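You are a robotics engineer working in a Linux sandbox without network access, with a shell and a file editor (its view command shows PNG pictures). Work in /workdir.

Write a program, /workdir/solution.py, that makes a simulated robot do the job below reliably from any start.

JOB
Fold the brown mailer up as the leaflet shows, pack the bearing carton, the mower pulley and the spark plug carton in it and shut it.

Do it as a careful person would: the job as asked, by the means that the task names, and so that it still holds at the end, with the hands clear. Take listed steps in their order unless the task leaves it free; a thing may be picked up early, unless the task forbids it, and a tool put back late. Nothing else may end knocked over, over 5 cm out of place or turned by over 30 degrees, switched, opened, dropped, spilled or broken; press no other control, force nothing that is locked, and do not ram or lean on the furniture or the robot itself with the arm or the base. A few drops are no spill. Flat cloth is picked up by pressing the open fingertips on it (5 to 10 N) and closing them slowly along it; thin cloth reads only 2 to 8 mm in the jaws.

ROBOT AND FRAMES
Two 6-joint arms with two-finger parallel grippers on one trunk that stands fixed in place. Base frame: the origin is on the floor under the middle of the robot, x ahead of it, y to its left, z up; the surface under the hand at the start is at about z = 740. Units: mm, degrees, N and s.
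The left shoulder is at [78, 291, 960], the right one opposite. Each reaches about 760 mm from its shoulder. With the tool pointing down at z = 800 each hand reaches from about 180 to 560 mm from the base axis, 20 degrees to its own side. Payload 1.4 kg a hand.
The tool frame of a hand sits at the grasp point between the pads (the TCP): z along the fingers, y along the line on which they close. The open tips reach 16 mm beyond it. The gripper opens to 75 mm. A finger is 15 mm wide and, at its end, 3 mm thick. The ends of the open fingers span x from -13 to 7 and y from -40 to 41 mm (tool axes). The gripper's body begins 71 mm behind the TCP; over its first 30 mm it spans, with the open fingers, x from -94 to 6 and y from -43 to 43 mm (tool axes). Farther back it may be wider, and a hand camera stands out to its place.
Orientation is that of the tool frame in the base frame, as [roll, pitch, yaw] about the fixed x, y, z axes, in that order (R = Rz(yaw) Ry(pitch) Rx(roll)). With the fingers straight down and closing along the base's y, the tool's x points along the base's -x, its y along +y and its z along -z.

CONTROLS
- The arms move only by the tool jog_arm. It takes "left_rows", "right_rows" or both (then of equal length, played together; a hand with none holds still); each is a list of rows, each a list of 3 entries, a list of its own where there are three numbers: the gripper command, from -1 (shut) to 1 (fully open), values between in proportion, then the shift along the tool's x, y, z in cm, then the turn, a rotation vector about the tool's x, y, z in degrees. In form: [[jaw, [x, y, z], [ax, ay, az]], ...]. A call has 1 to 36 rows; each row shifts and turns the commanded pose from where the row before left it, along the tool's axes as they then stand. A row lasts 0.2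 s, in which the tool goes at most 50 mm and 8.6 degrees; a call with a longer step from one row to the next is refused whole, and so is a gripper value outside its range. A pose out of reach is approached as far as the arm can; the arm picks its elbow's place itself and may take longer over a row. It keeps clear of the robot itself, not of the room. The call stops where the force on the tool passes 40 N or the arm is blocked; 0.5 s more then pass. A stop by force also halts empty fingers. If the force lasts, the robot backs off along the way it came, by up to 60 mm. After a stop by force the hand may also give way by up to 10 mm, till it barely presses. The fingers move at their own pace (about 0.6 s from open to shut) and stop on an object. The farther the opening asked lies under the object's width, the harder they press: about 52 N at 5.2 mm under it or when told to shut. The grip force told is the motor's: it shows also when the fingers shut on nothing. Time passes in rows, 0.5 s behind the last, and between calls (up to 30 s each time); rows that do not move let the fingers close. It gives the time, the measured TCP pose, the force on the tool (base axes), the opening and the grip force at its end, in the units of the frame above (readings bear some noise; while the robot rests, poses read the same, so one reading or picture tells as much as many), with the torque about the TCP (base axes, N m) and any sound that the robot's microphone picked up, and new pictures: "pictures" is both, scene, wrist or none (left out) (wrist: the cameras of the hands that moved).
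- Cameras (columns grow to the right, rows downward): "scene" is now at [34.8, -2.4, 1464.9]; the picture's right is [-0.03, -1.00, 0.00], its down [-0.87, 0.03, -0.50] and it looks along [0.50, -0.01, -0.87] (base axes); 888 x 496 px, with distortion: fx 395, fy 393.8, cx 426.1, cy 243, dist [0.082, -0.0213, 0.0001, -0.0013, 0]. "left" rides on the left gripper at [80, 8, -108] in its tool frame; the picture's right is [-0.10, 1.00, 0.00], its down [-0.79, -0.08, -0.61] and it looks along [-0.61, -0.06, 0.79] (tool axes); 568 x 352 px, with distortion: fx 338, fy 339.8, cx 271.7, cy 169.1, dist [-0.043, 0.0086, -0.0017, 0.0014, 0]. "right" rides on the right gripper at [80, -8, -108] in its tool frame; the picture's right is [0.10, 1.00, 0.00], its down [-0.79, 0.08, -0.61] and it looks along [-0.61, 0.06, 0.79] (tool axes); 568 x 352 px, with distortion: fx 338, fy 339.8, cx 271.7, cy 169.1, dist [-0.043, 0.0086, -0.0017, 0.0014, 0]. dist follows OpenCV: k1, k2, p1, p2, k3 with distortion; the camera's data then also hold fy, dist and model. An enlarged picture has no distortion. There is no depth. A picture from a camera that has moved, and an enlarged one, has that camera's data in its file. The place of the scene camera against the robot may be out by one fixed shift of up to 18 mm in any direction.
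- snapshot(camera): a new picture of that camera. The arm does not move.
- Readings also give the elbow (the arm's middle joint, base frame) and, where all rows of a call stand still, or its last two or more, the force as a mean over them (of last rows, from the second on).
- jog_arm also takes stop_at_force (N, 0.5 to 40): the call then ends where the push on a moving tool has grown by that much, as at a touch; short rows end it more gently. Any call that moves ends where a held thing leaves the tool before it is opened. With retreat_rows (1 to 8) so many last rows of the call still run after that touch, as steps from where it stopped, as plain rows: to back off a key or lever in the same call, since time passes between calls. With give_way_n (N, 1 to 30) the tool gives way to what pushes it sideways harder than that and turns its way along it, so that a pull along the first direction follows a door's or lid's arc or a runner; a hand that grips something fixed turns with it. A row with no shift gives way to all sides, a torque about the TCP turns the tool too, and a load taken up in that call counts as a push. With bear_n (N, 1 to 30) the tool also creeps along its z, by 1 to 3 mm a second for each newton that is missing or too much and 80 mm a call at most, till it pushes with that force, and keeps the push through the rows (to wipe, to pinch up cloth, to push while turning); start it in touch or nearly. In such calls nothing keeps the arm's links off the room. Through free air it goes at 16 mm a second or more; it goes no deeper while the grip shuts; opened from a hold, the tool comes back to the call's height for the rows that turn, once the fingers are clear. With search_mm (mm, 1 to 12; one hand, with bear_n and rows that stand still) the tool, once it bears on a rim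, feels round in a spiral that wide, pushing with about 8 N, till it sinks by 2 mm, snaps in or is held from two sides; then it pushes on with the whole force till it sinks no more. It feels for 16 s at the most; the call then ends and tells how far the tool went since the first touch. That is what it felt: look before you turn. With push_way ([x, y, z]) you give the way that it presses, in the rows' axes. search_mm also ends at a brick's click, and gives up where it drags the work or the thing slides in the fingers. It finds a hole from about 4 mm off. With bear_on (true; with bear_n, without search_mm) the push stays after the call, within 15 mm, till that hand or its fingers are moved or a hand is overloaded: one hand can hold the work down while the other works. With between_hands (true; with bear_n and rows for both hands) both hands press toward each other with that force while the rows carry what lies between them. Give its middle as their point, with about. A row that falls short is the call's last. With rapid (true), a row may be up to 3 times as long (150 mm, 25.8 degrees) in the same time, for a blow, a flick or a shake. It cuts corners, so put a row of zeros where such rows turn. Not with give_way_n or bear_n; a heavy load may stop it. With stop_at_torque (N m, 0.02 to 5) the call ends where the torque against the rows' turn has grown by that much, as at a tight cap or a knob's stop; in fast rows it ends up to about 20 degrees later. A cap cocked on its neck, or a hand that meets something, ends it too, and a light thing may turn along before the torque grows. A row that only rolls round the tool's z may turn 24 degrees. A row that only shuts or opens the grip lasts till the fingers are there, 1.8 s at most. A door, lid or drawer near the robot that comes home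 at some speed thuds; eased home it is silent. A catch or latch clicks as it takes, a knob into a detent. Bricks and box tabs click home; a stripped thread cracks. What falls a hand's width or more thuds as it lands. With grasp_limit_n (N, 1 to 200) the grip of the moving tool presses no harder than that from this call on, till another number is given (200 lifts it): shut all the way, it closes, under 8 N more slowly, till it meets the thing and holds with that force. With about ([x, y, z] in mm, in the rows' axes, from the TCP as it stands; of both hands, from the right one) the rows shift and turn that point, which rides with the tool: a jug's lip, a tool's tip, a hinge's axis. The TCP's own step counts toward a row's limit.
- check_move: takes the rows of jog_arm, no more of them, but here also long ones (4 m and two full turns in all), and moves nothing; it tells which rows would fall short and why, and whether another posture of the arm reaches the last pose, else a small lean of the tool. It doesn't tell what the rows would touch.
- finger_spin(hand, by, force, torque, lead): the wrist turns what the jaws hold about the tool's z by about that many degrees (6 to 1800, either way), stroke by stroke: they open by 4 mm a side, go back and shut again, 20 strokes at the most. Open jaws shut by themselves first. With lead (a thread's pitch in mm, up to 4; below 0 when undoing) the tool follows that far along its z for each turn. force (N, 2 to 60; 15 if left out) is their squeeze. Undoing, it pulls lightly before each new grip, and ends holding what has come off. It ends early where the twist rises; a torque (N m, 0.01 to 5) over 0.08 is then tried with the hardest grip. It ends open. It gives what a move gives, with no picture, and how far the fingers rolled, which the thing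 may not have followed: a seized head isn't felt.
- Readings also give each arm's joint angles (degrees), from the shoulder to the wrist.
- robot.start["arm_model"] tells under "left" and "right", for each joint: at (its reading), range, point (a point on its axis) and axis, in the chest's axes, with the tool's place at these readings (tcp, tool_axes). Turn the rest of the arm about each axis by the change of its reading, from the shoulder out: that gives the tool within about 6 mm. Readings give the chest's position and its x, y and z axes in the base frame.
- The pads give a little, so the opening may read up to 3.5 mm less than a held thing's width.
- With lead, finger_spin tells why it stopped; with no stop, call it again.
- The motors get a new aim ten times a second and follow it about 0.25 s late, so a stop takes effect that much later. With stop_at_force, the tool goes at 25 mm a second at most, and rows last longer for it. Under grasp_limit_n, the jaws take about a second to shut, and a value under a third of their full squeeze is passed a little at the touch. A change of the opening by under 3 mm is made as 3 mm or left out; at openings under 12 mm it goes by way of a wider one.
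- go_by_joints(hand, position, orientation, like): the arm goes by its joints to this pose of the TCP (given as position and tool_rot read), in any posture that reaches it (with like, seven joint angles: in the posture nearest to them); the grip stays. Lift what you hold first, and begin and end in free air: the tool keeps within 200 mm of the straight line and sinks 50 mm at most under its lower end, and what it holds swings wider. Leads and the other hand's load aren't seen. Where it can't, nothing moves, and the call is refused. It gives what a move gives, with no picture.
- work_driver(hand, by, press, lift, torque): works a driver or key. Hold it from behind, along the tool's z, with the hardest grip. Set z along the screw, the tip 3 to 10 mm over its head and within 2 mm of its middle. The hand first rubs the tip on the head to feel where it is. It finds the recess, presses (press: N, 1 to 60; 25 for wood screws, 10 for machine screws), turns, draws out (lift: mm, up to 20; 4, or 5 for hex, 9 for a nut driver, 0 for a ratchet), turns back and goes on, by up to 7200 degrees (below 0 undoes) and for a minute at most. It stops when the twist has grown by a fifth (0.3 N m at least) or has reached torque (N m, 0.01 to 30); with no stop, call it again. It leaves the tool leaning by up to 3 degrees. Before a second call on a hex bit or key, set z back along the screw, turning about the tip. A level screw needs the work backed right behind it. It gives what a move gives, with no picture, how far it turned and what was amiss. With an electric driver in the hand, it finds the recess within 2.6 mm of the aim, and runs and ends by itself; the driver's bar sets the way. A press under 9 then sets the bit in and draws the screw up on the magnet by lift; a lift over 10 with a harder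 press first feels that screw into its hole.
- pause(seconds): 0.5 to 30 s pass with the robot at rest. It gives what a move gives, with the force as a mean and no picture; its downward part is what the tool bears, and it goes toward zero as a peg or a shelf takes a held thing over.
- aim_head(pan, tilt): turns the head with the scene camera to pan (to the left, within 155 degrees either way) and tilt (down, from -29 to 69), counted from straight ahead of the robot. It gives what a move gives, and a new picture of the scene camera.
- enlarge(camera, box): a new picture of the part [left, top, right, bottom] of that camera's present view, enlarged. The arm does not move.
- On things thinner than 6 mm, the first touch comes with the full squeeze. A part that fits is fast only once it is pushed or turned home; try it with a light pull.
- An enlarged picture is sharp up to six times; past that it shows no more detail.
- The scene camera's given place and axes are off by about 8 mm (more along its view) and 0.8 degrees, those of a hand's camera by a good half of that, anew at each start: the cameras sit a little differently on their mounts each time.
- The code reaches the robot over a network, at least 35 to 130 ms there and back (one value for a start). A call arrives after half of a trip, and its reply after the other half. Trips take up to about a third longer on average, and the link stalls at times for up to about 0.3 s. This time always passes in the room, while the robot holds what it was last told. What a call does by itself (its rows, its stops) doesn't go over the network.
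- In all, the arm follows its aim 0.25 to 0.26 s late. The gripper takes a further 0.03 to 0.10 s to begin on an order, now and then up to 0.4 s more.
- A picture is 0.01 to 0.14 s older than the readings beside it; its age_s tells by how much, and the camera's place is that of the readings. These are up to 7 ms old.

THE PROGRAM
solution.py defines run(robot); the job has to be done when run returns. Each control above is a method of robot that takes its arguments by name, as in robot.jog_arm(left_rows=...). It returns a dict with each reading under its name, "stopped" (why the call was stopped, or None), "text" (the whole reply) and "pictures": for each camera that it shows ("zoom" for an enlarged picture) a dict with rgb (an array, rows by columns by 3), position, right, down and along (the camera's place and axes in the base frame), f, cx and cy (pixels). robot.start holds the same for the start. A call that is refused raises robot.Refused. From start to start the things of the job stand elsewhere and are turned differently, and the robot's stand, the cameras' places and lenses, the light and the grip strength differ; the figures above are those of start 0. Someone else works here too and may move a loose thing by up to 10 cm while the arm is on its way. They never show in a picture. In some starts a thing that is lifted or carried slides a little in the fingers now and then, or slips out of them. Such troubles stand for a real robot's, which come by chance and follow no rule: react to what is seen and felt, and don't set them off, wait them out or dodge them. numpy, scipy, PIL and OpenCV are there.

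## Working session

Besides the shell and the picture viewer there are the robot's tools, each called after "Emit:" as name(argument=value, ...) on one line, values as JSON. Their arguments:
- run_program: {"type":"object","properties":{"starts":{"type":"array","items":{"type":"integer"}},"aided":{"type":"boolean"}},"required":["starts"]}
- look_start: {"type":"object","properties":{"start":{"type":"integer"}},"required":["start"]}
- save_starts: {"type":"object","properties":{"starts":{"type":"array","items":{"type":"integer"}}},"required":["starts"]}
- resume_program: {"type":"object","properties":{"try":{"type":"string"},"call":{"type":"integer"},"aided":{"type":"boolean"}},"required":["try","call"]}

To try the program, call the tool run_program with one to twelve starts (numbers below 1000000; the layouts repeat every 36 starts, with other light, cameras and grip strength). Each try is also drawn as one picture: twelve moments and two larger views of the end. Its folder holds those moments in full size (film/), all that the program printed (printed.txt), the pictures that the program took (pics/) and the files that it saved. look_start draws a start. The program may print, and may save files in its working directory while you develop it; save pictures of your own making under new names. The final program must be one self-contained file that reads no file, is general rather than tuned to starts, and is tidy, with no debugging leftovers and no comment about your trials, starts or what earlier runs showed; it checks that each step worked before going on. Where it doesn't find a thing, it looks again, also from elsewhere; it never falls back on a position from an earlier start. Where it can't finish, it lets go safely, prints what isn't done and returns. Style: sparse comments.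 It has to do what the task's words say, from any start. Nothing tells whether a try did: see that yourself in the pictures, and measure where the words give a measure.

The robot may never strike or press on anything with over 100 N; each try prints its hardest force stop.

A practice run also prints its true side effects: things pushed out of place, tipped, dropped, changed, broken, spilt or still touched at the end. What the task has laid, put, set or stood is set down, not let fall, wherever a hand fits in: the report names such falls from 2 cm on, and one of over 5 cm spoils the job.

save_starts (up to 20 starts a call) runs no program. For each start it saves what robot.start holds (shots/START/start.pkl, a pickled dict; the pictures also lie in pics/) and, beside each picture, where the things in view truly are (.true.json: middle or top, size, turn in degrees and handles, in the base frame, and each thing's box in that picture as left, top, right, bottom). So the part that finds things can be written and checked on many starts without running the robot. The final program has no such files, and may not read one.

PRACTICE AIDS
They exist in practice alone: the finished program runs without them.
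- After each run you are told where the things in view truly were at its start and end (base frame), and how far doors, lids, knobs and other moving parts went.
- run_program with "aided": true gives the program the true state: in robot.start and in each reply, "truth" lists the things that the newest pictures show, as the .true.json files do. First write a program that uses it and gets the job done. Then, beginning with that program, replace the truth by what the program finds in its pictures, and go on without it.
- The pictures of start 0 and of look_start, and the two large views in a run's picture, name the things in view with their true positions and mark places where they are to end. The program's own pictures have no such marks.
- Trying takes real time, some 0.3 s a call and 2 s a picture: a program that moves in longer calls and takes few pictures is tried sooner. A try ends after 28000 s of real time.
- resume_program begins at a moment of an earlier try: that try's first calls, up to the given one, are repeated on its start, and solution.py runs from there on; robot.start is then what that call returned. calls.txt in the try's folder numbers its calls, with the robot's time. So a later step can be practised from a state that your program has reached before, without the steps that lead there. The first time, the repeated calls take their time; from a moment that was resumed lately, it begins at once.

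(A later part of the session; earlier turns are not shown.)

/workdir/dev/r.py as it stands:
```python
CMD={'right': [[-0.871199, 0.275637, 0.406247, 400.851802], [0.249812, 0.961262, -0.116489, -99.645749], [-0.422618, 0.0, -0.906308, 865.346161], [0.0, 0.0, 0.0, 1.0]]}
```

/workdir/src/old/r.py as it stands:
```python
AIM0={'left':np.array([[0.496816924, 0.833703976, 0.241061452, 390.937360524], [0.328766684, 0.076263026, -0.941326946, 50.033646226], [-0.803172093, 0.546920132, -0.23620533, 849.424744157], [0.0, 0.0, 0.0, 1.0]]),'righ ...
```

```bash
cd /workdir && sed -n 1,330p src/job.py
```

```text
# ---------------------------------------------------------------- poses, for the right hand in the mailer's frame

FRONT = np.array([0.0, -1, 0])
OUTWARD = np.array([1.0, 0, 0])
DOWN = np.array([0.0, 0, -1])
HOME = on_table(380, 0, -90)
WIDTH = {SPARK: 30, BEARING: 54, PULLEY: 54}
GRASP_TILT = {SPARK: 27, BEARING: 15, PULLEY: 15}
WORKTOP = np.array([[x, y, TABLE] for x in (180, 780) for y in (-570, 570)])


def leaning(lean, tilt):
    """The fingers' direction for a hand that leans outward and tilts towards the front."""
    return np.array([-sind(lean) * cosd(tilt), sind(tilt), -cosd(lean) * cosd(tilt)])


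def finger(u, v, w, lean=0.0, tilt=25.0, offset=0.0, camera=FRONT):
    return tool([u, v, w], leaning(lean, tilt), camera, offset)


def astride(u, w):
    return finger(u, 7, w, 0, 29)


def edgewise(name, folds, u, v, slant, offset=0.0, w=1.5):
    """Jaws round a panel from its side, the hand turned by slant towards the lid."""
    along, camera = [-cosd(slant), -sind(slant), 0], np.array([sind(slant), -cosd(slant), 0])
    return place(name, folds) @ tool([u, v, w], along, camera, offset)


def pointing(hand, track):
    """Poses that lead a fingertip along points of the base frame, and how easy they are for the arm."""
    options = []
    for roll in (-75, 75, -45, 45, 0):
        poses = []
        for p in track:
            out = np.array([p[0] - 60, p[1] - (300 if hand == 'left' else -300), 0])
            lean = np.interp(norm(out), [230, 420, 700], [0, 15, 55])
            poses.append(tool(p, out / norm(out) * sind(lean) + DOWN * cosd(lean), rz(roll) @ -out))
        options.append((poses, min(ease(hand, T) for T in poses)))
    return max(options, key=lambda option: option[1])


def beside(p, a, b):
    """Distance from p to the stretch from a to b."""
    return norm(p - a - (b - a) * np.clip((p - a) @ (b - a) / max(norm(b - a) ** 2, 1e-6), 0, 1))


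# ---------------------------------------------------------------- the job

class Job(Arms):

    def __init__(self, robot):
        super().__init__(robot)
        self.fix, self.mounts = np.eye(4), {}
        self.M, self.folds = HOME, {}

    def at(self, hand, T):
        return self.M @ sided(hand, T)

    def pushing(self, hand, T, force, offset=0.0):
        """The command for pose T with a force (u, v, w) at the fingertips or beside them."""
        s = 1 if hand == 'right' else -1
        return loaded(hand, self.at(hand, T), self.M[:3, :3] @ np.multiply(force, [s, 1, 1]), TIP + [0, s * offset, 0])

    def both(self, poses, hands=HANDS):
        return {h: [self.at(h, T) for T in poses] for h in hands}

    def park(self, hands=HANDS, u=300, v=-40, jaws=None):
        self.travel({h: HOME @ sided(h, finger(u, v, 190, 10, 10)) for h in hands}, jaws, settle=False)

    # ------------------------------------------------------------ looking

    def view(self, points, border=12):
        """An enlarged scene picture that holds the points."""
        pixels = self.wide.project(points, self.wide.pose @ self.fix)
        low = np.maximum(pixels.min(0) - border, 0)
        high = np.minimum(pixels.max(0) + border, self.wide.card.shape[::-1])
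        view = View(self.call('enlarge', camera='scene', box=[*map(int, low), *map(int, high)])['pictures']['zoom'])
        view.pose = view.pose @ self.fix
        return view

    def fit(self, view, M, folds, free):
        def unpack(x):
            return M @ pose([*x[:2], 0], rz(x[2])), {**folds, **{n: folds.get(n, 0) + a for n, a in zip(free, x[3:])}}

        def draw(x):
            T, angles = unpack(x)
            return [view.project(apply(T, rims(angles)))]
        x, share = align([(view.card, view.behind)], draw, CUTS, [40, 40, 15, *free.values()])
        return *unpack(x), share

    def look(self, *creases):
        """Finds the mailer again and measures the creases named. Returns how far it has moved."""
        loose = [n for n in ('back', 'lid', 'tuck', 'left wing', 'right wing') if 'back' in self.folds]
        free = {**dict.fromkeys(loose, 4), **dict.fromkeys(creases, 12)}
        dots, start, tries = rims(self.folds), self.M, []
        for turns in (None, range(-30, 31, 5), range(0, 360, 5)):
            if turns:
                view = self.view(WORKTOP)
                start, _ = search(view, view.card - view.behind, dots, CUTS, self.M, turns, 200)
            view = self.view(apply(start, dots), 20)
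            tries.append(self.fit(view, start, self.folds, free))
            if tries[-1][2] < 0.65:
                tries.append(self.fit(view, tries[-1][0], unfold(view, *tries[-1][:2], free), free))
            M, folds, share = max(tries, key=lambda fit: fit[2])
            self.seen(M, folds, share, creases)  #D
            if share > 0.65:
                break
        if share < 0.35:
            raise Failed('the mailer was lost from sight')
        moved = np.abs(apply(M - self.M, dots)).max()
        self.M, self.folds, self.sight = M, folds, view
        return moved

    def measure(self, name, low, high):
        """The angle of a panel that stands in front of other card in the last picture, or None if it doesn't show."""
        angle, clear = fluted(self.sight, self.M, self.folds, name, np.arange(low, high, 0.5))
        print('  flute', name, angle, '%.2f' % clear)  #D
        if clear > 0.1:
            self.folds[name] = angle
            return angle

    def approach(self, hands, stops, jaws, *creases):
        """Goes through poses in the mailer's frame, and again if the mailer is not where it was."""
        for _ in range(3):
            self.travel(self.both(stops, hands), jaws)
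            if self.look(*creases) < 8:
                return
            stops = [up(25) @ stops[-1], stops[-1]]

    def find_blank(self):
        for u, tilt in ((440, 60), (500, 66), (500, 54)):
            self.park(u=u, v=-80, jaws=75)
            self.wide = View(self.call('aim_head', pan=0, tilt=tilt)['pictures']['scene'])
            M, score = search(self.wide, self.wide.card - self.wide.behind, rims({}), CUTS, HOME, range(0, 360, 5), 320)
            view = self.view(apply(M, rims({})))
            self.M, _, share = self.fit(view, M, {}, {})
            if score > 0.6 and share > 0.3:
                return view
        raise Failed('the flat mailer was not found')

    def calibrate(self):
        """The hands look at the flat blank from several postures, which shows where they truly are."""
        for _ in range(3):
            self.fix, self.zero = np.eye(4), {h: np.zeros(6) for h in HANDS}
            scene, shots = self.find_blank(), {h: [] for h in HANDS}
            centre = apply(self.M, [0, 50, 0])
            N = on_table(np.clip(centre[0] - 50, 360, 420), np.clip(centre[1], -70, 70), -90)
            for T in (finger(150, -40, 130, 10, 0), finger(150, 60, 65, 12, 0), finger(185, -70, 60, 42, 0),
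                      finger(170, 0, 90, 58, 15), finger(120, 0, 100, 0, 27),
                      finger(130, 0, 110, 15, 5, camera=OUTWARD), finger(200, 0, 80, 30, 25, camera=OUTWARD)):
                self.travel({h: N @ sided(h, T) for h in HANDS}, settle=False)
                for h in HANDS:
                    shots[h].append((self.hand_view(h), self.angles(h), self.reading(h)))
            self.park(u=440, v=-80)
            again, _, share = self.fit(self.view(apply(self.M, rims({}))), self.M, {}, {})
            if share > 0.3 and gap(again, self.M)[0] < 2.5 and gap(again, self.M)[1] < 1:
                self.M, self.fix, hands, share = calibrate(scene, shots, self.M)
                self.zero, self.mounts = ({h: hands[h][k] for h in HANDS} for k in (0, 1))
                print('cal %.2f' % share, *self.zero.values(), self.fix[:3, 3])  #D
                if share > 0.5:
                    return
        raise Failed('the cameras could not be matched with the hands')

    def hand_view(self, hand):
        return View(self.call('snapshot', camera=hand)['pictures'][hand])

    def survey(self):
        """Finds the table's front edge, the leaflet's foot and the places that have bare table round them."""
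        view = self.view(WORKTOP)
        x, y = GRID[..., 0], GRID[..., 1]
        table = view.from_above(view.table) > 0.5
        self.edge = x[(table & (np.abs(y) < 450)).sum(1) > 80].min()
        white = cv2.morphologyEx(np.uint8(view.from_above(view.pale) > 0.5), cv2.MORPH_OPEN, np.ones((3, 20)))
        self.foot = x[(white > 0) & (x > 560) & (np.abs(y) < 260)].min(initial=800)
        top = cv2.morphologyEx(np.uint8(table), cv2.MORPH_CLOSE, np.ones((25, 25)))
        self.room = cv2.distanceTransform(top, cv2.DIST_L2, 3) * CELL

    def find(self, name):
        for u in (None, 440, 520):
            if u:
                self.park(u=u, v=-80)
            view = self.view(WORKTOP)
            T, score = spot(view, name)
            if score > 0.4:
                return trace(view, name, T)[0]
        raise Failed(f'the {name} was not found')

    # ------------------------------------------------------------ making room

    def slide(self, tracks, force):
        """Presses closed fingertips on what lies under the first points and draws it along the rest."""
        poses = {h: pointing(h, track)[0] for h, track in tracks.items()}
        self.travel({h: [up(70) @ P[0], up(16) @ P[0]] for h, P in poses.items()}, 0)
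        pulls = {h: force * (DOWN + capped(track[-1] - track[-2], 0.33)) for h, track in tracks.items()}
        self.play({h: [(T, 0) for T in [up(8) @ P[0], P[0]] + [loaded(h, P[0], DOWN * force * k) for k in (0.3, 0.6, 1)]
                       + [loaded(h, T, force * (DOWN + capped(way, 0.33))) for T, way in zip(P[1:], np.diff(tracks[h], axis=0))]]
                   for h, P in poses.items()})
        lags = {h: pose(capped((track[-1] - self.tip(h)) * [1, 1, 0], 20)) for h, track in tracks.items()}
        self.move({h: lags[h] @ loaded(h, P[-1], pulls[h]) for h, P in poses.items()}, mm=8)
        self.move({h: [self.pose(h), up(70) @ self.pose(h)] for h in poses}, mm=15, deg=4)

    def aside(self, name, things):
        """Draws a thing to a free place at the side, out of the hands' way."""
        start = things[name][:3, 3] + [0, 0, 17]
        hand, others = HANDS[int(start[1] < 0)], [T[:3, 3] for n, T in things.items() if n != name]
        spots = [np.array([x, y * np.sign(start[1]), start[2]]) for x in range(290, 560, 20) for y in range(400, 520, 10)]

        def cost(p):
            room = self.room[tuple(np.int32((p[:2] - GRID[0, 0]) / CELL))]
            crowd = sum(max(0, 125 - norm(q - p)) + max(0, 80 - beside(q, start, p)) for q in others)
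            return norm(p - start) + 8 * max(0, 465 - abs(p[1])) + 30 * max(0, 62 - room) + 15 * crowd
        goal = min(spots, key=cost)
        self.slide({hand: np.linspace(start, goal, int(norm(goal - start) / 16) + 2)}, 5)

    def clear_table(self):
        self.survey()
        for _ in range(8):
            things = {name: self.find(name) for name in SHAPES}
            print('  things', *[I(T[:2, 3]) for T in things.values()])  #D
            near = [n for n, T in things.items() if abs(T[1, 3]) < 425 or not 260 < T[0, 3] < 590]
            if not near:
                return
            self.aside(max(near, key=lambda n: abs(things[n][1, 3])), things)
            self.park(u=440, v=-80)

    def drag(self, goal):
        """Two fingertips draw the mailer towards the goal, clear of the leaflet."""
        dots, lying = rims(self.folds), not self.folds
        limit = max(self.foot - 12, apply(self.M, dots)[:, 0].max())
        points = [(215, 0), (215, 40), (215, -40), (142, 40), (142, -40)]
        points += [(140, 98), (140, -98), (70, -100), (122, 208), (62, 295)] if lying else []
        points = np.array([[s * u, v, 3] for u, v in points for s in (1, -1)])
        middle, turn = np.array([0, 60, 0]), wrap(yaw_of(goal) - yaw_of(self.M))
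        for most in (50, 35, 20, 8):
            step = np.clip(turn, -most, most)
            shift = apply(goal - self.M, middle)
            poses = []
            for t in np.linspace(0, 1, int(max(norm(shift) / 12, abs(step) / 3)) + 2):
                T = pose(t * shift) @ self.M @ about(middle, rz(t * step))
                poses.append(pose([min(0, limit - apply(T, dots)[:, 0].max()), 0, 0]) @ T)
            tracks = np.array([apply(T, points) for T in poses]).swapaxes(0, 1)
            tracks = [t for t in tracks if t[:, 0].min() > self.edge + 15]
            reached = [[t for t in tracks if pointing(h, t[[0, len(t) // 2, -1]])[1] > 5] for h in HANDS]
            pairs = [((a - b)[:, 1].min() - 0.3 * np.abs(a + b)[:, 1].max(), a, b) for a in reached[0] for b in reached[1]]
            width, left, right = max(pairs, key=lambda pair: pair[0], default=(0, 0, 0))
            if width > 200 - 2 * (50 - most):
                return self.slide({'left': left, 'right': right}, 8)
        raise Failed('the mailer cannot be reached')

    def bring(self, x, *creases):
        """Brings the mailer in front of the robot, its lid to the far side."""
        goal = on_table(x, 0, -90)
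        for _ in range(10):
            self.look(*creases)
            if abs(self.M[0, 3] - x) < 12 and abs(self.M[1, 3]) < 20 and gap(self.M, goal)[1] < 3.5:
                return
            self.drag(goal)
        raise Failed('the mailer could not be turned')

    # ------------------------------------------------------------ front and back walls

    def hold_side(self, hand):
        """One fingertip pins the flat side panel to the table."""
        self.travel(self.both([finger(215, 0, 90, 30, 15), finger(215, 0, 18, 30, 15)], [hand]), 0, settle=False)
        self.move({hand: self.pushing(hand, finger(215, 0, 3, 30, 15), 10 * DOWN)}, mm=9, deg=3)

    def free_side(self, hand):
        self.move(self.both([finger(215, 0, 3, 30, 15), finger(215, 0, 70, 30, 15)], [hand]), mm=18, deg=4)

    def lift_ears(self, s, push, depth):
        """Each hand leans a pad on the edge of an ear and takes it up by friction; its other fingertip keeps the wall down."""
        def pad(u, w, lean=10):
            return finger(u, s * 93, w, lean, 0, -37.5)

        def lifting(h, a):
            force = [-push * cosd(a) - 1.5 * sind(a), 0, 1.5 * cosd(a) - push * sind(a)]
            lean = np.interp(a, [0, 15, 22, 45], [10, -10, -10, 10])
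            return self.pushing(h, pad(105 + 62.5 * cosd(a), 62.5 * sind(a) - 1, lean), force, -37.5)
        self.approach(HANDS, [pad(183, 70), pad(183, 20)], 75)
        self.move({h: [self.at(h, pad(180, -depth)), self.pushing(h, pad(167.5, -depth), [-push, 0, 0], -37.5)]
                   + [lifting(h, a) for a in range(0, 21, 4)] for h in HANDS}, mm=7)
        self.note('buckled', 'lr')  #D
        self.move({h: [lifting(h, a) for a in range(25, 61, 5)] for h in HANDS}, mm=7)
        self.note('lifted', 'lr')  #D
        self.move(self.both([pad(149, 46), pad(183, 45), pad(183, 60)]), mm=10)

    def raise_wall(self, wall):
        """Both hands pinch the wall's ears and fold it over as far as their wrists go."""
        s, first, second, over = (1, 8, 28, 365) if wall == 'back' else (-1, 25, 40, 440)
        ears = [f'{h} {wall} ear' for h in HANDS]

        def ear(angle, bend, slant, offset=0.0):
            return edgewise(ears[1], {wall: angle, ears[1]: bend}, 140, s * 104.5, s * slant, offset)

        def raised(a):
            bend = np.interp(a, [45, 70, 90, 110, 138], [40, 22, 2, -5, -12])
            return up(np.interp(a, [45, 70, 105, 138], [0, 12, 12, 0])) @ ear(a, bend, second)

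        def scoop(u, w):
            return finger(u, s * 104, w, 40, 0, -37.5)
        self.lift_ears(s, 12, 4)
        self.folds.update(dict.fromkeys(ears, 15))
        self.approach(HANDS, [scoop(190, 25)], 75, *ears)
        self.note('set', 'lr')  #D
        self.move(self.both([scoop(185, 4), scoop(152, 4), ear(0, 40, first, -37.5)]), mm=8)
        self.play({h: [(self.at(h, ear(0, 40, first, -k / 2)), k) for k in (64, 52, 41, 30, 20, 11, 0, 0, 0, 0)]
                   for h in HANDS})
        self.note('pinch', 'lr')  #D
        self.move(self.both([ear(a, 40, first) for a in np.linspace(5, 42, 9)]))
        for h in HANDS:
            self.grip([h], 11)
            self.move(self.both([ear(42, 40, f) for f in np.linspace(first, second, 6)], [h]))
            self.grip([h], rows=4)
        self.note('regrip', 'lr')  #D
        self.move(self.both([raised(a) for a in range(45, 86, 5)]))
        self.M = on_table(over, 0, -90)
        self.move(self.both([raised(85)]), mm=15)
        self.move(self.both([raised(a) for a in np.linspace(90, 138, 11)]))
        self.folds.update({wall: 136, **dict.fromkeys(ears, -10)})
        self.note('over', 'lr')  #D

    def press_wall(self, wall):
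        """The right hand takes over from the pinches and presses the wall flat, so that it stays upright."""
        s = 1 if wall == 'back' else -1

        def on_wall(a, clear=0.0):
```

```bash
cd /workdir && sed -n 330,640p src/job.py; cat src/dbg.py src/m2.py src/m3.py src/m4.py
```

```text
        def on_wall(a, clear=0.0):
            tilt = np.interp(a, [112, 140], [-18, -8]) if s > 0 else 18
            return finger(*apply(place(wall, {wall: a}), [50, s * 114.5, -clear]), 18, tilt, camera=OUTWARD)

        def pressing(a, force):
            return self.pushing('right', on_wall(a), force * np.array([0, -s * 0.3 * sind(a), -1]))
        self.grip(['right'], 20)
        self.move({'right': self.aim('right') @ back(50)}, mm=15)
        self.travel(self.both([finger(210, s * 60, 130, 25, 5, camera=OUTWARD), up(60) @ on_wall(136, 15), on_wall(136, 15)],
                              ['right']), 0)
        self.look(wall)
        self.note('one hand', 'lr')  #D
        self.move({'right': [self.at('right', on_wall(self.folds[wall])), pressing(140, 9)]}, mm=7)
        self.note('on wall', 'lr')  #D
        self.grip(['left'], 20)
        self.move({'left': self.aim('left') @ back(50)}, mm=15)
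        self.note('let go', 'r')  #D
        self.hold_side('left')
        self.move({'right': [pressing(a, 11) for a in np.linspace(144, 177, 8)]})
        self.wait(4)
        self.note('flat', 'r')  #D
        self.move({'right': [pressing(a, np.interp(a, [115, 170], [0, 7])) for a in np.linspace(170, 110, 16)]})
        self.move(self.both([on_wall(100, 8), up(70) @ on_wall(100, 15)], ['right']), mm=15)
        self.folds.update({wall: 98, **{f'{h} {wall} ear': 0 for h in HANDS}})
        self.note('up')  #D
        self.travel(self.both([finger(220, s * 60, 130, 25, 5, camera=OUTWARD)], ['right']), settle=False)
        self.free_side('left')

    def turn_ear(self, hand, wall):
        """Pinches an ear and folds it far enough for it to stay square to its wall."""
        s, slant, u, most = (1, 32, 155, 147) if wall == 'back' else (-1, -106, 149, 152)

        def ear(a):
            return edgewise(f'right {wall} ear', {wall: 91, f'right {wall} ear': a}, u, s * 104, slant)
        start, jaws = (0, 40) if s > 0 else (8, 60)
        self.hold_side(other(hand))
        self.approach([hand], [up(40) @ ear(start) @ back(65), ear(start) @ back(45)], jaws, 'back')
        self.move(self.both([ear(start)], [hand]), mm=12)
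        self.grip([hand], rows=4)
        self.note('ear', hand[0])  #D
        self.move(self.both([ear(a) for a in np.linspace(start, most, 24)], [hand]))
        self.note('turned', hand[0])  #D
        self.wait(15)
        self.move(self.both([ear(a) for a in np.linspace(most, 88, 11)], [hand]))
        self.grip([hand], 24)
        self.move(self.both([ear(88) @ back(55), up(40) @ ear(88) @ back(55)], [hand]), mm=15)
        self.folds.update({wall: 90, f'{hand} {wall} ear': 86})
        self.free_side(other(hand))
        self.note('in')  #D

    # ------------------------------------------------------------ side walls

    def wall_angle(self, wall):
        self.look('back')
        if wall == 'front':
            self.measure('front', 60, 100)
        return self.folds[wall]

    def tilt_wall(self, hand, wall, goal):
        """Pinches an ear from above and tilts its wall till the picture shows the angle wanted."""
        s = 1 if wall == 'back' else -1

        def ear(a):
            return about([0, s * 66.5, 1.5], rx(s * (a - 90))) @ finger(106, s * 22, 42, 0, 30 + 6 * s)
        angle = self.wall_angle(wall)
        self.approach([hand], [up(40) @ ear(angle) @ back(50), ear(angle) @ back(45)], 40)
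        self.move(self.both([ear(angle)], [hand]), mm=12)
        self.grip([hand], rows=4)
        for _ in range(5):
            miss = goal - self.wall_angle(wall)
            self.note('tilt', hand[0])  #D
            if abs(miss) < 1.2:
                break
            angle = np.clip(angle + miss, goal - 12, goal + 12)
            self.move(self.both([ear(angle)], [hand]), mm=6, deg=3)

    def hold_box(self, hand):
        """Pinches what stands at one side, two ears or a finished wall, and presses it down. Returns the hand's pose."""
        self.approach([hand], [astride(110, 125), astride(110, 82)], 50)
        self.move(self.both([astride(110, 23)], [hand]), mm=12)
        self.play({hand: [(self.at(hand, astride(u, 23)), k) for u, k in np.linspace((110, 50), (105, 12), 5)]})
        self.grip([hand], rows=4)
        self.note('astride', hand[0])  #D
        return astride(105, self.tip(hand)[2] - TABLE)

    def carry_box(self, hand, held, goal):
        self.move({hand: [up(4) @ self.at(hand, held), up(4) @ goal @ sided(hand, held)]}, mm=12, deg=4)
        self.M = goal
        self.move({hand: self.at(hand, held)})

    def free_box(self, hand, held):
        self.move({hand: self.at(hand, held)}, mm=10, deg=3)
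        self.grip([hand], 32)
        self.move(self.both([astride(105, 115)], [hand]), mm=20)

    def roll_side(self, hand, held):
        """Raises a side, rolls its inner wall over the ears and squeezes it to the outer one."""
        holder = other(hand)

        def upper(u, w, k, force):
            return self.pushing(hand, finger(u, 0, w, 58, 25, k / 2), force, k / 2), k

        def raising(a, r, k):
            return upper(108.2 + r * cosd(a) + 3 * sind(a), 1.5 + r * sind(a) - 3 * cosd(a), k, [-2.3 * sind(a), 0, 2.3 * cosd(a)])

        def bending(a, r, force):
            return upper(108.2 - r * sind(a) + 2 * cosd(a), 68.6 + r * cosd(a) + 2 * sind(a), 68,
                         [-force * cosd(a), 0, -force * sind(a)])

        def clasping(w, lean, k, down, inward):
            return self.pushing(hand, finger(111, 0, w, lean, 25, -k / 2), [-inward, 0, -down], -k / 2), k
        self.approach([hand], [finger(285, 0, 70, 58), finger(275, 0, 11, 58)], 0)
        self.move({holder: self.at(holder, about([108, 0, 0], ry(9)) @ held)}, mm=6, deg=2)
        self.move(self.both([finger(228, 0, 11, 58)], [hand]), mm=12)
        self.note('under', 'lr')  #D
        T = self.at(holder, held)
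        self.move({holder: [T, loaded(holder, T, 13 * DOWN, apply(inv(T), self.at(holder, pose([45, 0, 0]))[:3, 3]))]}, mm=6, deg=2)
        self.note('press', 'lr')  #D
        self.play({hand: [raising(a, 122, 0) for a in np.linspace(6, 45, 11)]
                   + [raising(*x) for x in np.linspace((48, 122, 6), (90, 118, 68), 12)]})
        self.note('90', hand[0])  #D
        self.play({hand: [bending(*x) for x in [(0, 50, 3.5), (0, 50, 5), *np.linspace((4, 50, 6), (43, 48, 6), 9)]]})
        self.note('top', hand[0])  #D
        keys = np.array([(46, 58, 68, 4, 6), (48, 28, 56, 6, 6), (46, 0, 44, 6, 6), (22, 0, 42, 5, 4), (22, 0, 9, 3, 0)])
        for a, b in zip(keys, keys[1:]):
            self.play({hand: [clasping(*x) for x in np.linspace(a, b, 10)]})
            self.note('roll', hand[0])  #D
        self.grip([hand])
        self.note('shut', hand[0])  #D
        self.play({hand: [(self.at(hand, finger(118, 0, 22, 0, 25, -13)), 26)] * 3})
        self.move(self.both([finger(122, 0, 24, 0, 25, -17), finger(122, 0, 95, 0, 25, -17)], [hand]), 34, mm=15)
        self.note('open', hand[0])  #D

    def latch_side(self, hand, v=-8, force=11):
        """Presses the top of the double wall till its tabs click into the floor."""
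        def top(w):
            return finger(102.5, v, w, 0, 20)
        self.folds.update({hand + ' outer': 90, hand + ' top': 85, hand + ' inner': 95})
        self.look()
        self.approach([hand], [top(88)], 0)
        self.move({hand: [self.at(hand, top(68)), self.pushing(hand, top(70), [0, 0.2 * force, -force])]}, mm=6)
        self.note('apex', hand[0])  #D
        self.move(self.both([top(70), top(115)], [hand]), mm=15)

    # ------------------------------------------------------------ packing

    def pick(self, name):
        """Takes a thing from the table. Returns the hand that holds it."""
        T = self.find(name)
        hand = HANDS[int(T[1, 3] < 0)]

        def grasp(turn, z):
            way = rz(yaw_of(T) + turn)[:, 0]
            return tool([*T[:2, 3], TABLE + z], way * sind(GRASP_TILT[name]) + DOWN * cosd(GRASP_TILT[name]), -way)
        turn = max(range(0, 360, ALIKE[name]), key=lambda a: min(25, *(ease(hand, grasp(a, z)) for z in (5, 70)))
                   - abs(wrap(yaw_of(T) + a)) / 10)
        self.travel({hand: [grasp(turn, 130), grasp(turn, 45)]}, min(75, WIDTH[name] + 30))
        self.move({hand: grasp(turn, 5)}, mm=8)
        self.grip([hand], rows=6, grasp_limit_n=12)
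        self.note('got', hand[0])  #D
        self.move({hand: grasp(turn, 30)}, mm=12)
        return hand

    def put(self, name, hand):
        """Sets the spark plug carton in the middle and slides the others up to it from their sides."""
        def over(u, w, v=4):
            return finger(u, v - 7, w, 0, 27) if name == SPARK else finger(u, v, w, 15, 9, camera=OUTWARD)
        first, last = (0, 0) if name == SPARK else (64, 46)
        self.travel(self.both([over(260, 45, -25), over(190, 110, -25), over(first, 110, -25), over(first, 95)], [hand]))
        self.note('over', hand[0])  #D
        self.move(self.both([over(first, 25)], [hand]), mm=15)
        self.move(self.both([over(first, 8), over(last, 7)], [hand]), mm=6)
        self.grip([hand], WIDTH[name] + 8)
        self.move(self.both([over(last, 90), over(last, 110, -25)], [hand]), mm=20, grasp_limit_n=200)
        self.park([hand])

    # ------------------------------------------------------------ the lid

    def pinch(self, poses, jaws, reach):
        self.approach(list(poses), [up(30) @ T @ back(reach + 20) for T in list(poses.values())[:1]]
                      + [T @ back(reach) for T in list(poses.values())[:1]], jaws)
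        self.move({h: self.at(h, T) for h, T in poses.items()}, mm=12)
        self.grip(poses, rows=4)

    def leave(self, hands, jaws, reach):
        self.grip(hands, jaws)
        self.move({h: self.aim(h) @ back(reach) for h in hands}, mm=15)

    def fold_flap(self):
        """The left hand holds the lid while the right one creases the flap, lightly, so that it will grip the front wall."""
        self.look('lid')
        wall = self.folds['back']

        def lid(a):
            return edgewise('lid', {'back': wall, 'lid': a}, 84, 178, 14)

        def flap(a):
            return edgewise('tuck', {**self.folds, 'tuck': a}, 40, 283, 42)
        self.pinch({'left': lid(self.folds['lid'])}, 30, 80)
        self.note('lid', 'l')  #D
        self.move({'left': self.pushing('left', lid(-8), 3 * DOWN)}, deg=3)
        self.folds['lid'] = -8
        self.look('lid', 'tuck')
        self.pinch({'right': flap(self.folds['tuck'])}, 44, 62)
        self.note('flap', 'lr')  #D
        self.move(self.both([flap(a) for a in np.linspace(6, 104, 13)], ['right']))
        self.note('turned', 'lr')  #D
        self.wait(5)
        self.move(self.both([flap(a) for a in np.linspace(96, 54, 6)], ['right']))
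        self.leave(['right'], 30, 70)
        self.park(['right'])
        self.move(self.both([lid(2)], ['left']), deg=3)
        self.leave(['left'], 30, 85)
        self.folds.update(lid=0, tuck=53)

    def crease_wings(self):
        self.look('lid', 'tuck')

        def wing(a):
            return edgewise('right wing', {**self.folds, 'right wing': a}, 122, 195, 14)
        self.pinch(dict.fromkeys(HANDS, wing(0)), 40, 45)
        self.note('wings', 'lr')  #D
        self.move(self.both([wing(a) for a in np.linspace(6, 98, 13)]))
        self.note('turned', 'lr')  #D
        self.wait(10)
        self.move(self.both([wing(a) for a in np.linspace(90, 54, 6)]))
        self.leave(HANDS, 26, 50)
        self.folds.update({h + ' wing': 53 for h in HANDS})

    def forking(self, hand, a, push=0.0, lid=None, down=0.0, clear=0.0):
        """Command and opening for one finger on a wing at angle a and the other behind the lid."""
        front = 3 + 35 * sind(a)
        jaws = np.interp(a, [120, 145], [58, front + 2])
        folds = self.folds if lid is None else {**self.folds, 'lid': lid}
        T = edgewise('lid', folds, 97 + 35 * cosd(a), 200, 14, w=front - jaws / 2) @ back(clear)
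        return self.pushing(hand, T, [-push, 0, -down]), jaws

    def squeeze_wings(self):
        """Folds both wings flat against the lid, so that they stay square to it; the left hand keeps its hold."""
        self.look('lid', 'left wing', 'right wing')
        start = min(self.folds[h + ' wing'] for h in HANDS)
        angles = [*np.linspace(start, 120, 12), *np.linspace(124, 175, 12)]
        self.travel({h: self.forking(h, start, clear=40)[0] for h in HANDS}, 58)
        self.note('beside', 'lr')  #D
        self.play({h: self.line(h, self.forking(h, start, 2)[0], None, 8)
                   + [self.forking(h, a, np.interp(a, [start, 95, 135, 170], [2, 7.5, 7.5, 0])) for a in angles]
                   for h in HANDS})
        self.grip(HANDS)
        self.note('squeezed', 'lr')  #D
        self.move({h: [self.forking(h, 175, 0, a, 2.5)[0] for a in np.linspace(self.folds['lid'], 36, 8)] for h in HANDS})
        self.folds.update({'lid': 36, 'left wing': 175, 'right wing': 102})
        self.wait(6)
        self.play({'right': [self.forking('right', a) for a in np.linspace(170, 90, 10)]})
        self.move({'right': [self.forking('right', 90, clear=45)[0], up(60) @ self.forking('right', 90, clear=60)[0]]}, mm=15)
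        self.note('free', 'l')  #D

    def tuck_in(self):
        """The left hand lowers the lid while a finger of the right one bends the flap in behind the front wall."""
        self.look('lid', 'tuck')
        folds, held, hinge = dict(self.folds), self.pose('left'), apply(self.M @ place('back', self.folds), [0, 133.2, 1.5])

        def step(lid, a, force, clear=0.0):
            flap = self.M @ place('tuck', {**folds, 'lid': lid, 'tuck': a})
            point, push = apply(flap, [10, 303, 0]), flap[:3, 2] * force
            T = tool(point, self.M[:3, :3] @ [-0.3, 0.42, -0.9], self.M[:3, 0], 37.5) @ back(clear)
            U = about(hinge, rotv(self.M[:3, 0] * (lid - folds['lid']))) @ held
            return {'right': (loaded('right', T, push, TIP + [0, 37.5, 0]), 75),
                    'left': (loaded('left', U, 3 * DOWN - push * [1, 1, 0.8], apply(inv(U), point)), 0)}

        def go(steps):
            self.play({h: [s[h] for s in steps] for h in HANDS})
        start = folds['tuck']
        self.move({'left': [step(a, start, 0)['left'][0] for a in np.linspace(folds['lid'], 52, 6)]})
        self.travel({'right': [up(50) @ step(54, start, 0, 45)['right'][0], step(54, start, 0, 25)['right'][0]]}, 75)
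        self.note('ridge', 'lr')  #D
        go([step(54, start, 0, d) for d in (16, 8, 0)]
           + [step(54, a, np.interp(a, [start, 95], [1, 9])) for a in np.linspace(start, 110, 15)])
        self.note('bent', 'lr')  #D
        go([step(a, 110, 9) for a in np.linspace(54, 69, 10)])
        self.note('lowered', 'lr')  #D
        go([step(69, 110, f) for f in (7, 5, 3, 1, 0)] + [step(69, 85, 0), step(69, 85, 0, 50)])
        self.folds.update(lid=69, tuck=100)
        self.note('in', 'lr')  #D

    def press_lid(self):
        def pressing(a, force, clear=0.0):
            T = finger(*apply(place('lid', {**self.folds, 'lid': a}), [20, 241, 0]), 15, 5) @ back(clear)
            return self.pushing('right', T, force * DOWN)
        self.look('lid')
        start = self.folds['lid']
        self.travel({'right': [pressing(start, 0, 40), pressing(start, 0, 20)]}, 0)
        self.move({'right': pressing(start, 2)}, mm=7)
        self.note('on', 'lr')  #D
        self.grip(['left'], 14)
        self.move({'left': self.pose('left') @ back(70)}, mm=12)
        self.note('out', 'r')  #D
        self.move({'right': [pressing(a, 5) for a in np.linspace(start, 88, 8)] + [pressing(90, f) for f in (6, 9, 12, 15)]})
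        self.note('pressed', 'r')  #D
        self.move({'right': [pressing(90, 0), pressing(90, 0, 70)]}, mm=10)
        self.move({'left': up(60) @ self.aim('left')})
        self.park()
        self.folds.update({'lid': 90, 'tuck': 90, 'left wing': 90, 'right wing': 90})
import pickle
np.set_printoptions(precision=1,suppress=True,linewidth=200)
LOG=[];LAST={};TRUE={}
NM={'front wall':'front','back wall':'back','lid':'lid','tuck flap':'tuck'}
for _s in HANDS:NM.update({_s+' front ear':_s+' front ear',_s+' back ear':_s+' back ear',_s+' lid wing':_s+' wing',_s+' outer wall':_s+' outer',_s+' wall top':_s+' top',_s+' inner wall':_s+' inner'})
_call=Arms.call
def _logged(s,name,**k):
    r=_call(s,name,**k)
    x=[l for l in r['text'].split('\n') if l and not l.startswith(('left_','right_','clock','chest','head pan','stops so far')) and 'cx and cy' not in l and 'joints allow' not in l and l!='taken' and name not in('enlarge','aim_head')]
    if x:print(' >>',' | '.join(x).replace('out of reach, approached as far as the arm can','OOR').replace('; the commanded pose is now the measured one','').replace(' (1 is at the shoulder)','')[:130])
    for t in r.get('truth',[]):TRUE[t['name'].replace('brown mailer ','')]=t
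    LOG.append(dict(name=name,clock=s.reply['clock'],pose={h:s.pose(h) for h in HANDS},width={h:s.width(h) for h in HANDS},truth=dict(TRUE),M=getattr(s,'M',None),folds=dict(getattr(s,'folds',{}))))
    return r
Arms.call=_logged
def true_pose():
    m=TRUE['brown mailer'];return on_table(*m['centre'][:2],m['yaw'])
def true_folds():return {NM[n]:t['now'] for n,t in TRUE.items() if n in NM}
def short(n):return ''.join(w[0] for w in n.split()) if ' ' in n else n
def I(a):return ','.join('%.0f'%x for x in a).replace('-0','0')
def note(s,tag,hands='',shot=True):
    aided=bool(TRUE)
    if shot and aided:s.call('snapshot',camera='scene')
    o='%s #%d %.0fs'%(tag,len(LOG)+N0,s.reply['clock']);M=s.M
    if aided:
        m=TRUE['brown mailer'];D=inv(M)@GAUGE[0]@true_pose();o+=' (%s/%d)'%(I([*D[:2,3],m['centre'][2]-741,yaw_of(D)]),m['tilt'])
    for h in HANDS:
        if h[0] in hands:o+=' %s[%s e%s w%.0f]'%(h[0].upper(),I(apply(inv(M),s.tip(h))),I(M[:3,:3].T@apply(s.pose(h)-s.aim(h),TIP)),s.width(h))
    for n,a in sorted(true_folds().items()):
        if abs(LAST.get(n,0)-a)>=2.5:LAST[n]=a;o+=' %s=%.0f'%(short(n),a)
    print(o);STATES[len(LOG)+N0]=s.reply['clock'],pickle.dumps({k:v for k,v in s.__dict__.items() if k not in('robot','reply','wide','sight')})
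    pickle.dump((LOG,STATES),open('log.pkl','wb'))
GAUGE=[np.eye(4)]
def gauge(s):
    if TRUE:s.call('snapshot',camera='scene');GAUGE[0]=s.gauge=s.M@inv(true_pose())
def seen(s,M,folds,share,free=()):
    if 'brown mailer' not in TRUE:return print('  saw',I([*M[:2,3],yaw_of(M)]),'%.2f'%share,*['%s=%.0f'%(short(n),folds[n]) for n in free])
    D=inv(GAUGE[0]@true_pose())@M;F=true_folds()
    print('  saw',I([*M[:2,3],yaw_of(M)]),'e'+I([*D[:2,3],yaw_of(D)]),'%.2f'%share,*['%s=%.0f/%.0f'%(short(n),folds[n],F.get(n,-99)) for n in free])
def resume(robot):
    global N0
    import zlib
    r=robot.pause(seconds=.5);robot.start.update({k:v for k,v in r.items() if k!='clock'});g=Job(robot);N0,S=SAVED[min(SAVED,key=lambda c:abs(c-robot.start['clock']))];N0+=1
    g.__dict__.update(pickle.loads(zlib.decompress(S)));GAUGE[0]=getattr(g,'gauge',np.eye(4));g.n0=N0-1;g.trim={h:t if len(t)==3 else np.zeros(3) for h,t in g.trim.items()}
    g.wide=View(g.call('snapshot',camera='scene')['pictures']['scene']);return g
STATES={};N0=0
Arms.note=note;Arms.seen=seen
def run(robot):
    g=Job(robot);g.calibrate();gauge(g)
    try:
        g.clear_table();print('edge',g.edge,'foot',g.foot);g.note('clear')
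        g.bring(min(360,g.foot-335));g.note('square')
        g.raise_wall('back');g.press_wall('back');g.look('back');g.note('back')
    except Failed as e:print('FAILED',e);g.note('end')
def run(robot):
    g=resume(robot)
    try:
        for h in('right','left'):
            o=other(h)
            if h=='right':
                g.tilt_wall(h,'back',88);g.tilt_wall(o,'front',85.5);g.leave([o],30,60);g.wall_angle('front');g.note('front set');print(true_folds()['front'])
            held=g.hold_box(o)
            if h=='right':g.move({h:g.pose(h)});g.leave([h],30,70);g.park([h])
            g.carry_box(o,held,on_table(395,0,-90));g.note('carried',o[0]);n=g.clicks;print(true_folds()['front'],true_folds()['back'])
            g.roll_side(h,held);g.latch_side(h);g.park([h])
            if g.clicks==n:raise Failed('no click')
            g.free_box(o,held);g.look();g.note('side')
    except Failed as e:print('FAILED',e);g.note('end')
def where(g):
    g.call('snapshot',camera='scene');print('  items',*[n.split()[0]+' '+I(apply(inv(true_pose()),TRUE[n]['centre'])) for n in SHAPES if n in TRUE])
def run(robot):
    g=resume(robot)
    try:
        g.park()
        for n in(SPARK,BEARING,PULLEY):
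            h=g.pick(n);g.put(n,h);g.look();where(g)
        g.note('packed');g.fold_flap();g.note('flap done');g.crease_wings();g.note('creased');g.squeeze_wings();g.tuck_in();g.press_lid();g.look('lid');g.note('shut')
    except Failed as e:print('FAILED',e);g.note('end')
```

```bash
cd /workdir && ls runs | tail -5; ls runs/067_start7 runs/067_start7/pics | tail -60; tail -30 runs/067_start7/printed.txt; cat dev/lg.py dev/mont.py dev/st.py
```

```text
063_start7
064_start7
065_start7
066_start7
067_start7
536_zoom.json
536_zoom.png
539_scene.json
539_scene.png
541_scene.json
541_scene.png
550_scene.json
550_scene.png
551_zoom.json
551_zoom.png
555_zoom.json
555_zoom.png
558_scene.json
558_scene.png
560_scene.json
560_scene.png
565_scene.json
565_scene.png
566_zoom.json
566_zoom.png
570_scene.json
570_scene.png
573_scene.json
573_scene.png
578_scene.json
578_scene.png
579_zoom.json
579_zoom.png
584_scene.json
584_scene.png
586_scene.json
586_scene.png
588_scene.json
588_scene.png
590_scene.json
590_scene.png
591_zoom.json
591_zoom.png
592_zoom.json
592_zoom.png
593_zoom.json
593_zoom.png
594_zoom.json
594_zoom.png
595_zoom.json
595_zoom.png
600_scene.json
600_scene.png
603_scene.json
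603_scene.png
605_scene.json
605_scene.png
609_zoom.json
609_zoom.png
610_zoom.json
610_zoom.png
611_zoom.json
611_zoom.png
612_scene.json
612_scene.png
  saw 398,-6,-90 e0,0,1 0.89
lid #478 714s (-1,4,0,-1/0) L[-83,69,114 e1,1,1 w2]
  saw 402,-6,-90 e1,-1,0 0.87 lid=-8/-5 tuck=1/0
  saw 402,-6,-90 e1,-1,0 0.86
flap #487 726s (-2,0,1,-1/0) L[-84,70,113 e6,4,17 w2] R[41,83,214 e1,-2,-3 w2] lid=-5
turned #489 732s (0,1,1,0/0) L[-84,69,113 e6,4,16 w2] R[44,62,201 e4,-2,5 w3] tuck=94
flap done #498 754s (0,1,0,0/0) lid=2 tuck=51
  saw 402,-7,-90 e0,0,0 0.87 lid=0/2 tuck=54/51
  saw 402,-7,-90 e0,0,0 0.90
wings #506 763s (0,1,0,0/0) L[-120,66,132 e2,0,2 w2] R[122,69,127 e0,2,-3 w2]
turned #508 769s (1,6,1,1/0) L[-95,42,134 e-1,0,4 w2] R[93,43,129 e0,2,-1 w2] lw=97 rw=98
creased #513 786s (1,7,0,0/0) lw=55 rw=55
  saw 409,-9,-90 e1,0,0 0.82 lid=-1/1 lw=56/55 rw=55/55
beside #518 793s (-1,0,0,0/0) L[-155,63,144 e1,-1,0 w58] R[157,64,144 e1,0,-1 w58]
squeezed #521 801s (-2,-2,0,0/0) L[-59,60,144 e3,-4,9 w8] R[58,61,137 e-4,-3,2 w7] lw=172 rw=172
free #526 815s (-1,2,0,1/0) L[-58,15,128 e8,-3,22 w7] lid=36 rw=103
  saw 410,-9,-89 e1,-1,0 0.69 lid=35/36 tuck=51/51
ridge #532 822s (0,3,0,0/0) L[-57,-1,112 e4,2,15 w7] R[17,-54,172 e-1,1,0 w75] lid=53
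bent #534 827s (2,1,0,6/0) L[-53,-14,108 e-10,50,15 w7] R[20,-11,122 e9,-38,-26 w75] tuck=115
lowered #536 830s (2,2,0,6/0) L[-52,-24,88 e-8,52,24 w8] R[21,-15,88 e16,-45,-41 w75] lid=70
in #538 832s (2,2,0,6/0) L[-53,-18,90 e9,-6,15 w8] R[23,-55,138 e-2,5,1 w75] tuck=101
  saw 410,-12,-82 e1,-2,1 0.36 lid=69/72
  saw 410,-12,-82 e1,-2,1 0.36 lid=69/72
  saw 410,-12,-82 e1,-2,1 0.36 lid=69/72
on #548 842s (-1,2,0,-1/0) L[-57,-10,90 e8,-5,15 w8] R[23,-32,105 e0,2,1 w0]
out #551 846s (-46,1,0,-2/0) R[22,-32,105 e-1,2,1 w0] lw=150
pressed #553 849s (-46,2,3,-2/1) R[25,-39,85 e-22,23,53 w0] lw=168
  saw 407,0,-88 e28,-2,1 0.39 lid=89/60
  saw 405,28,-88 e0,-2,1 0.68 lid=87/60
shut #560 859s (0,2,0,-1/0) lw=103 lid=60 tuck=66
# lg.py RUN a b [hands]: tips per call, base frame
exec(open('/workdir/dev/lib.py').read())
LOG,ST=pickle.load(open(f'/workdir/runs/{sys.argv[1]}/log.pkl','rb'))
for i in range(int(sys.argv[2])-1,int(sys.argv[3])):
    e=LOG[i]
    if e.get('name')in('jog_arm','pause'):print(i+1,'%.1f'%e['clock'],*['%s %s q%s'%(h[0],(apply(e['pose'][h],TIP)-[0,0,740]).round(),joints(h,e['pose'][h]).round()) for h in HANDS if h[0] in(sys.argv[4:]or['lr'])[0]])
#!/usr/bin/env python3
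# usage: mont.py cols width files...  -> pics/m.png
import sys,os
from PIL import Image,ImageDraw
c=int(sys.argv[1]);W=int(sys.argv[2]);fs=sys.argv[3:]
ims=[Image.open(f).convert('RGB') for f in fs]
ims=[i.resize((W,int(i.height*W/i.width)),Image.LANCZOS) for i in ims]
rows=[ims[i:i+c] for i in range(0,len(ims),c)];H=[max(i.height for i in r) for r in rows]
M=Image.new('RGB',(W*c,sum(H)));d=ImageDraw.Draw(M);k=0
for a,r in enumerate(rows):
    for b,i in enumerate(r):
        M.paste(i,(b*W,sum(H[:a])));d.text((b*W+3,sum(H[:a])+2),os.path.basename(fs[k])[:-4],fill=(0,255,255));k+=1
M.save('/workdir/pics/m.png')
# st.py RUN:CALL ... -> src/r.py (states for resumes, told apart by the clock)
import pickle,sys,zlib
S={}
for a in sys.argv[1:]:
    r,n=a.split(':');LOG,ST=pickle.load(open(f'/workdir/runs/{r}/log.pkl','rb'));n=int(n)
    S[ST[n][0] if isinstance(ST[n],tuple) else LOG[n-1]['clock']]=(n,zlib.compress(ST[n][1] if isinstance(ST[n],tuple) else ST[n]))
open('/workdir/src/r.py','w').write(f'SAVED={S!r}\n')
```

```bash
cd /workdir && python3 dev/mont.py 2 800 runs/067_start7/pics/{579_zoom,595_zoom,600_scene,603_scene}.png
```

```text
(no output)
```

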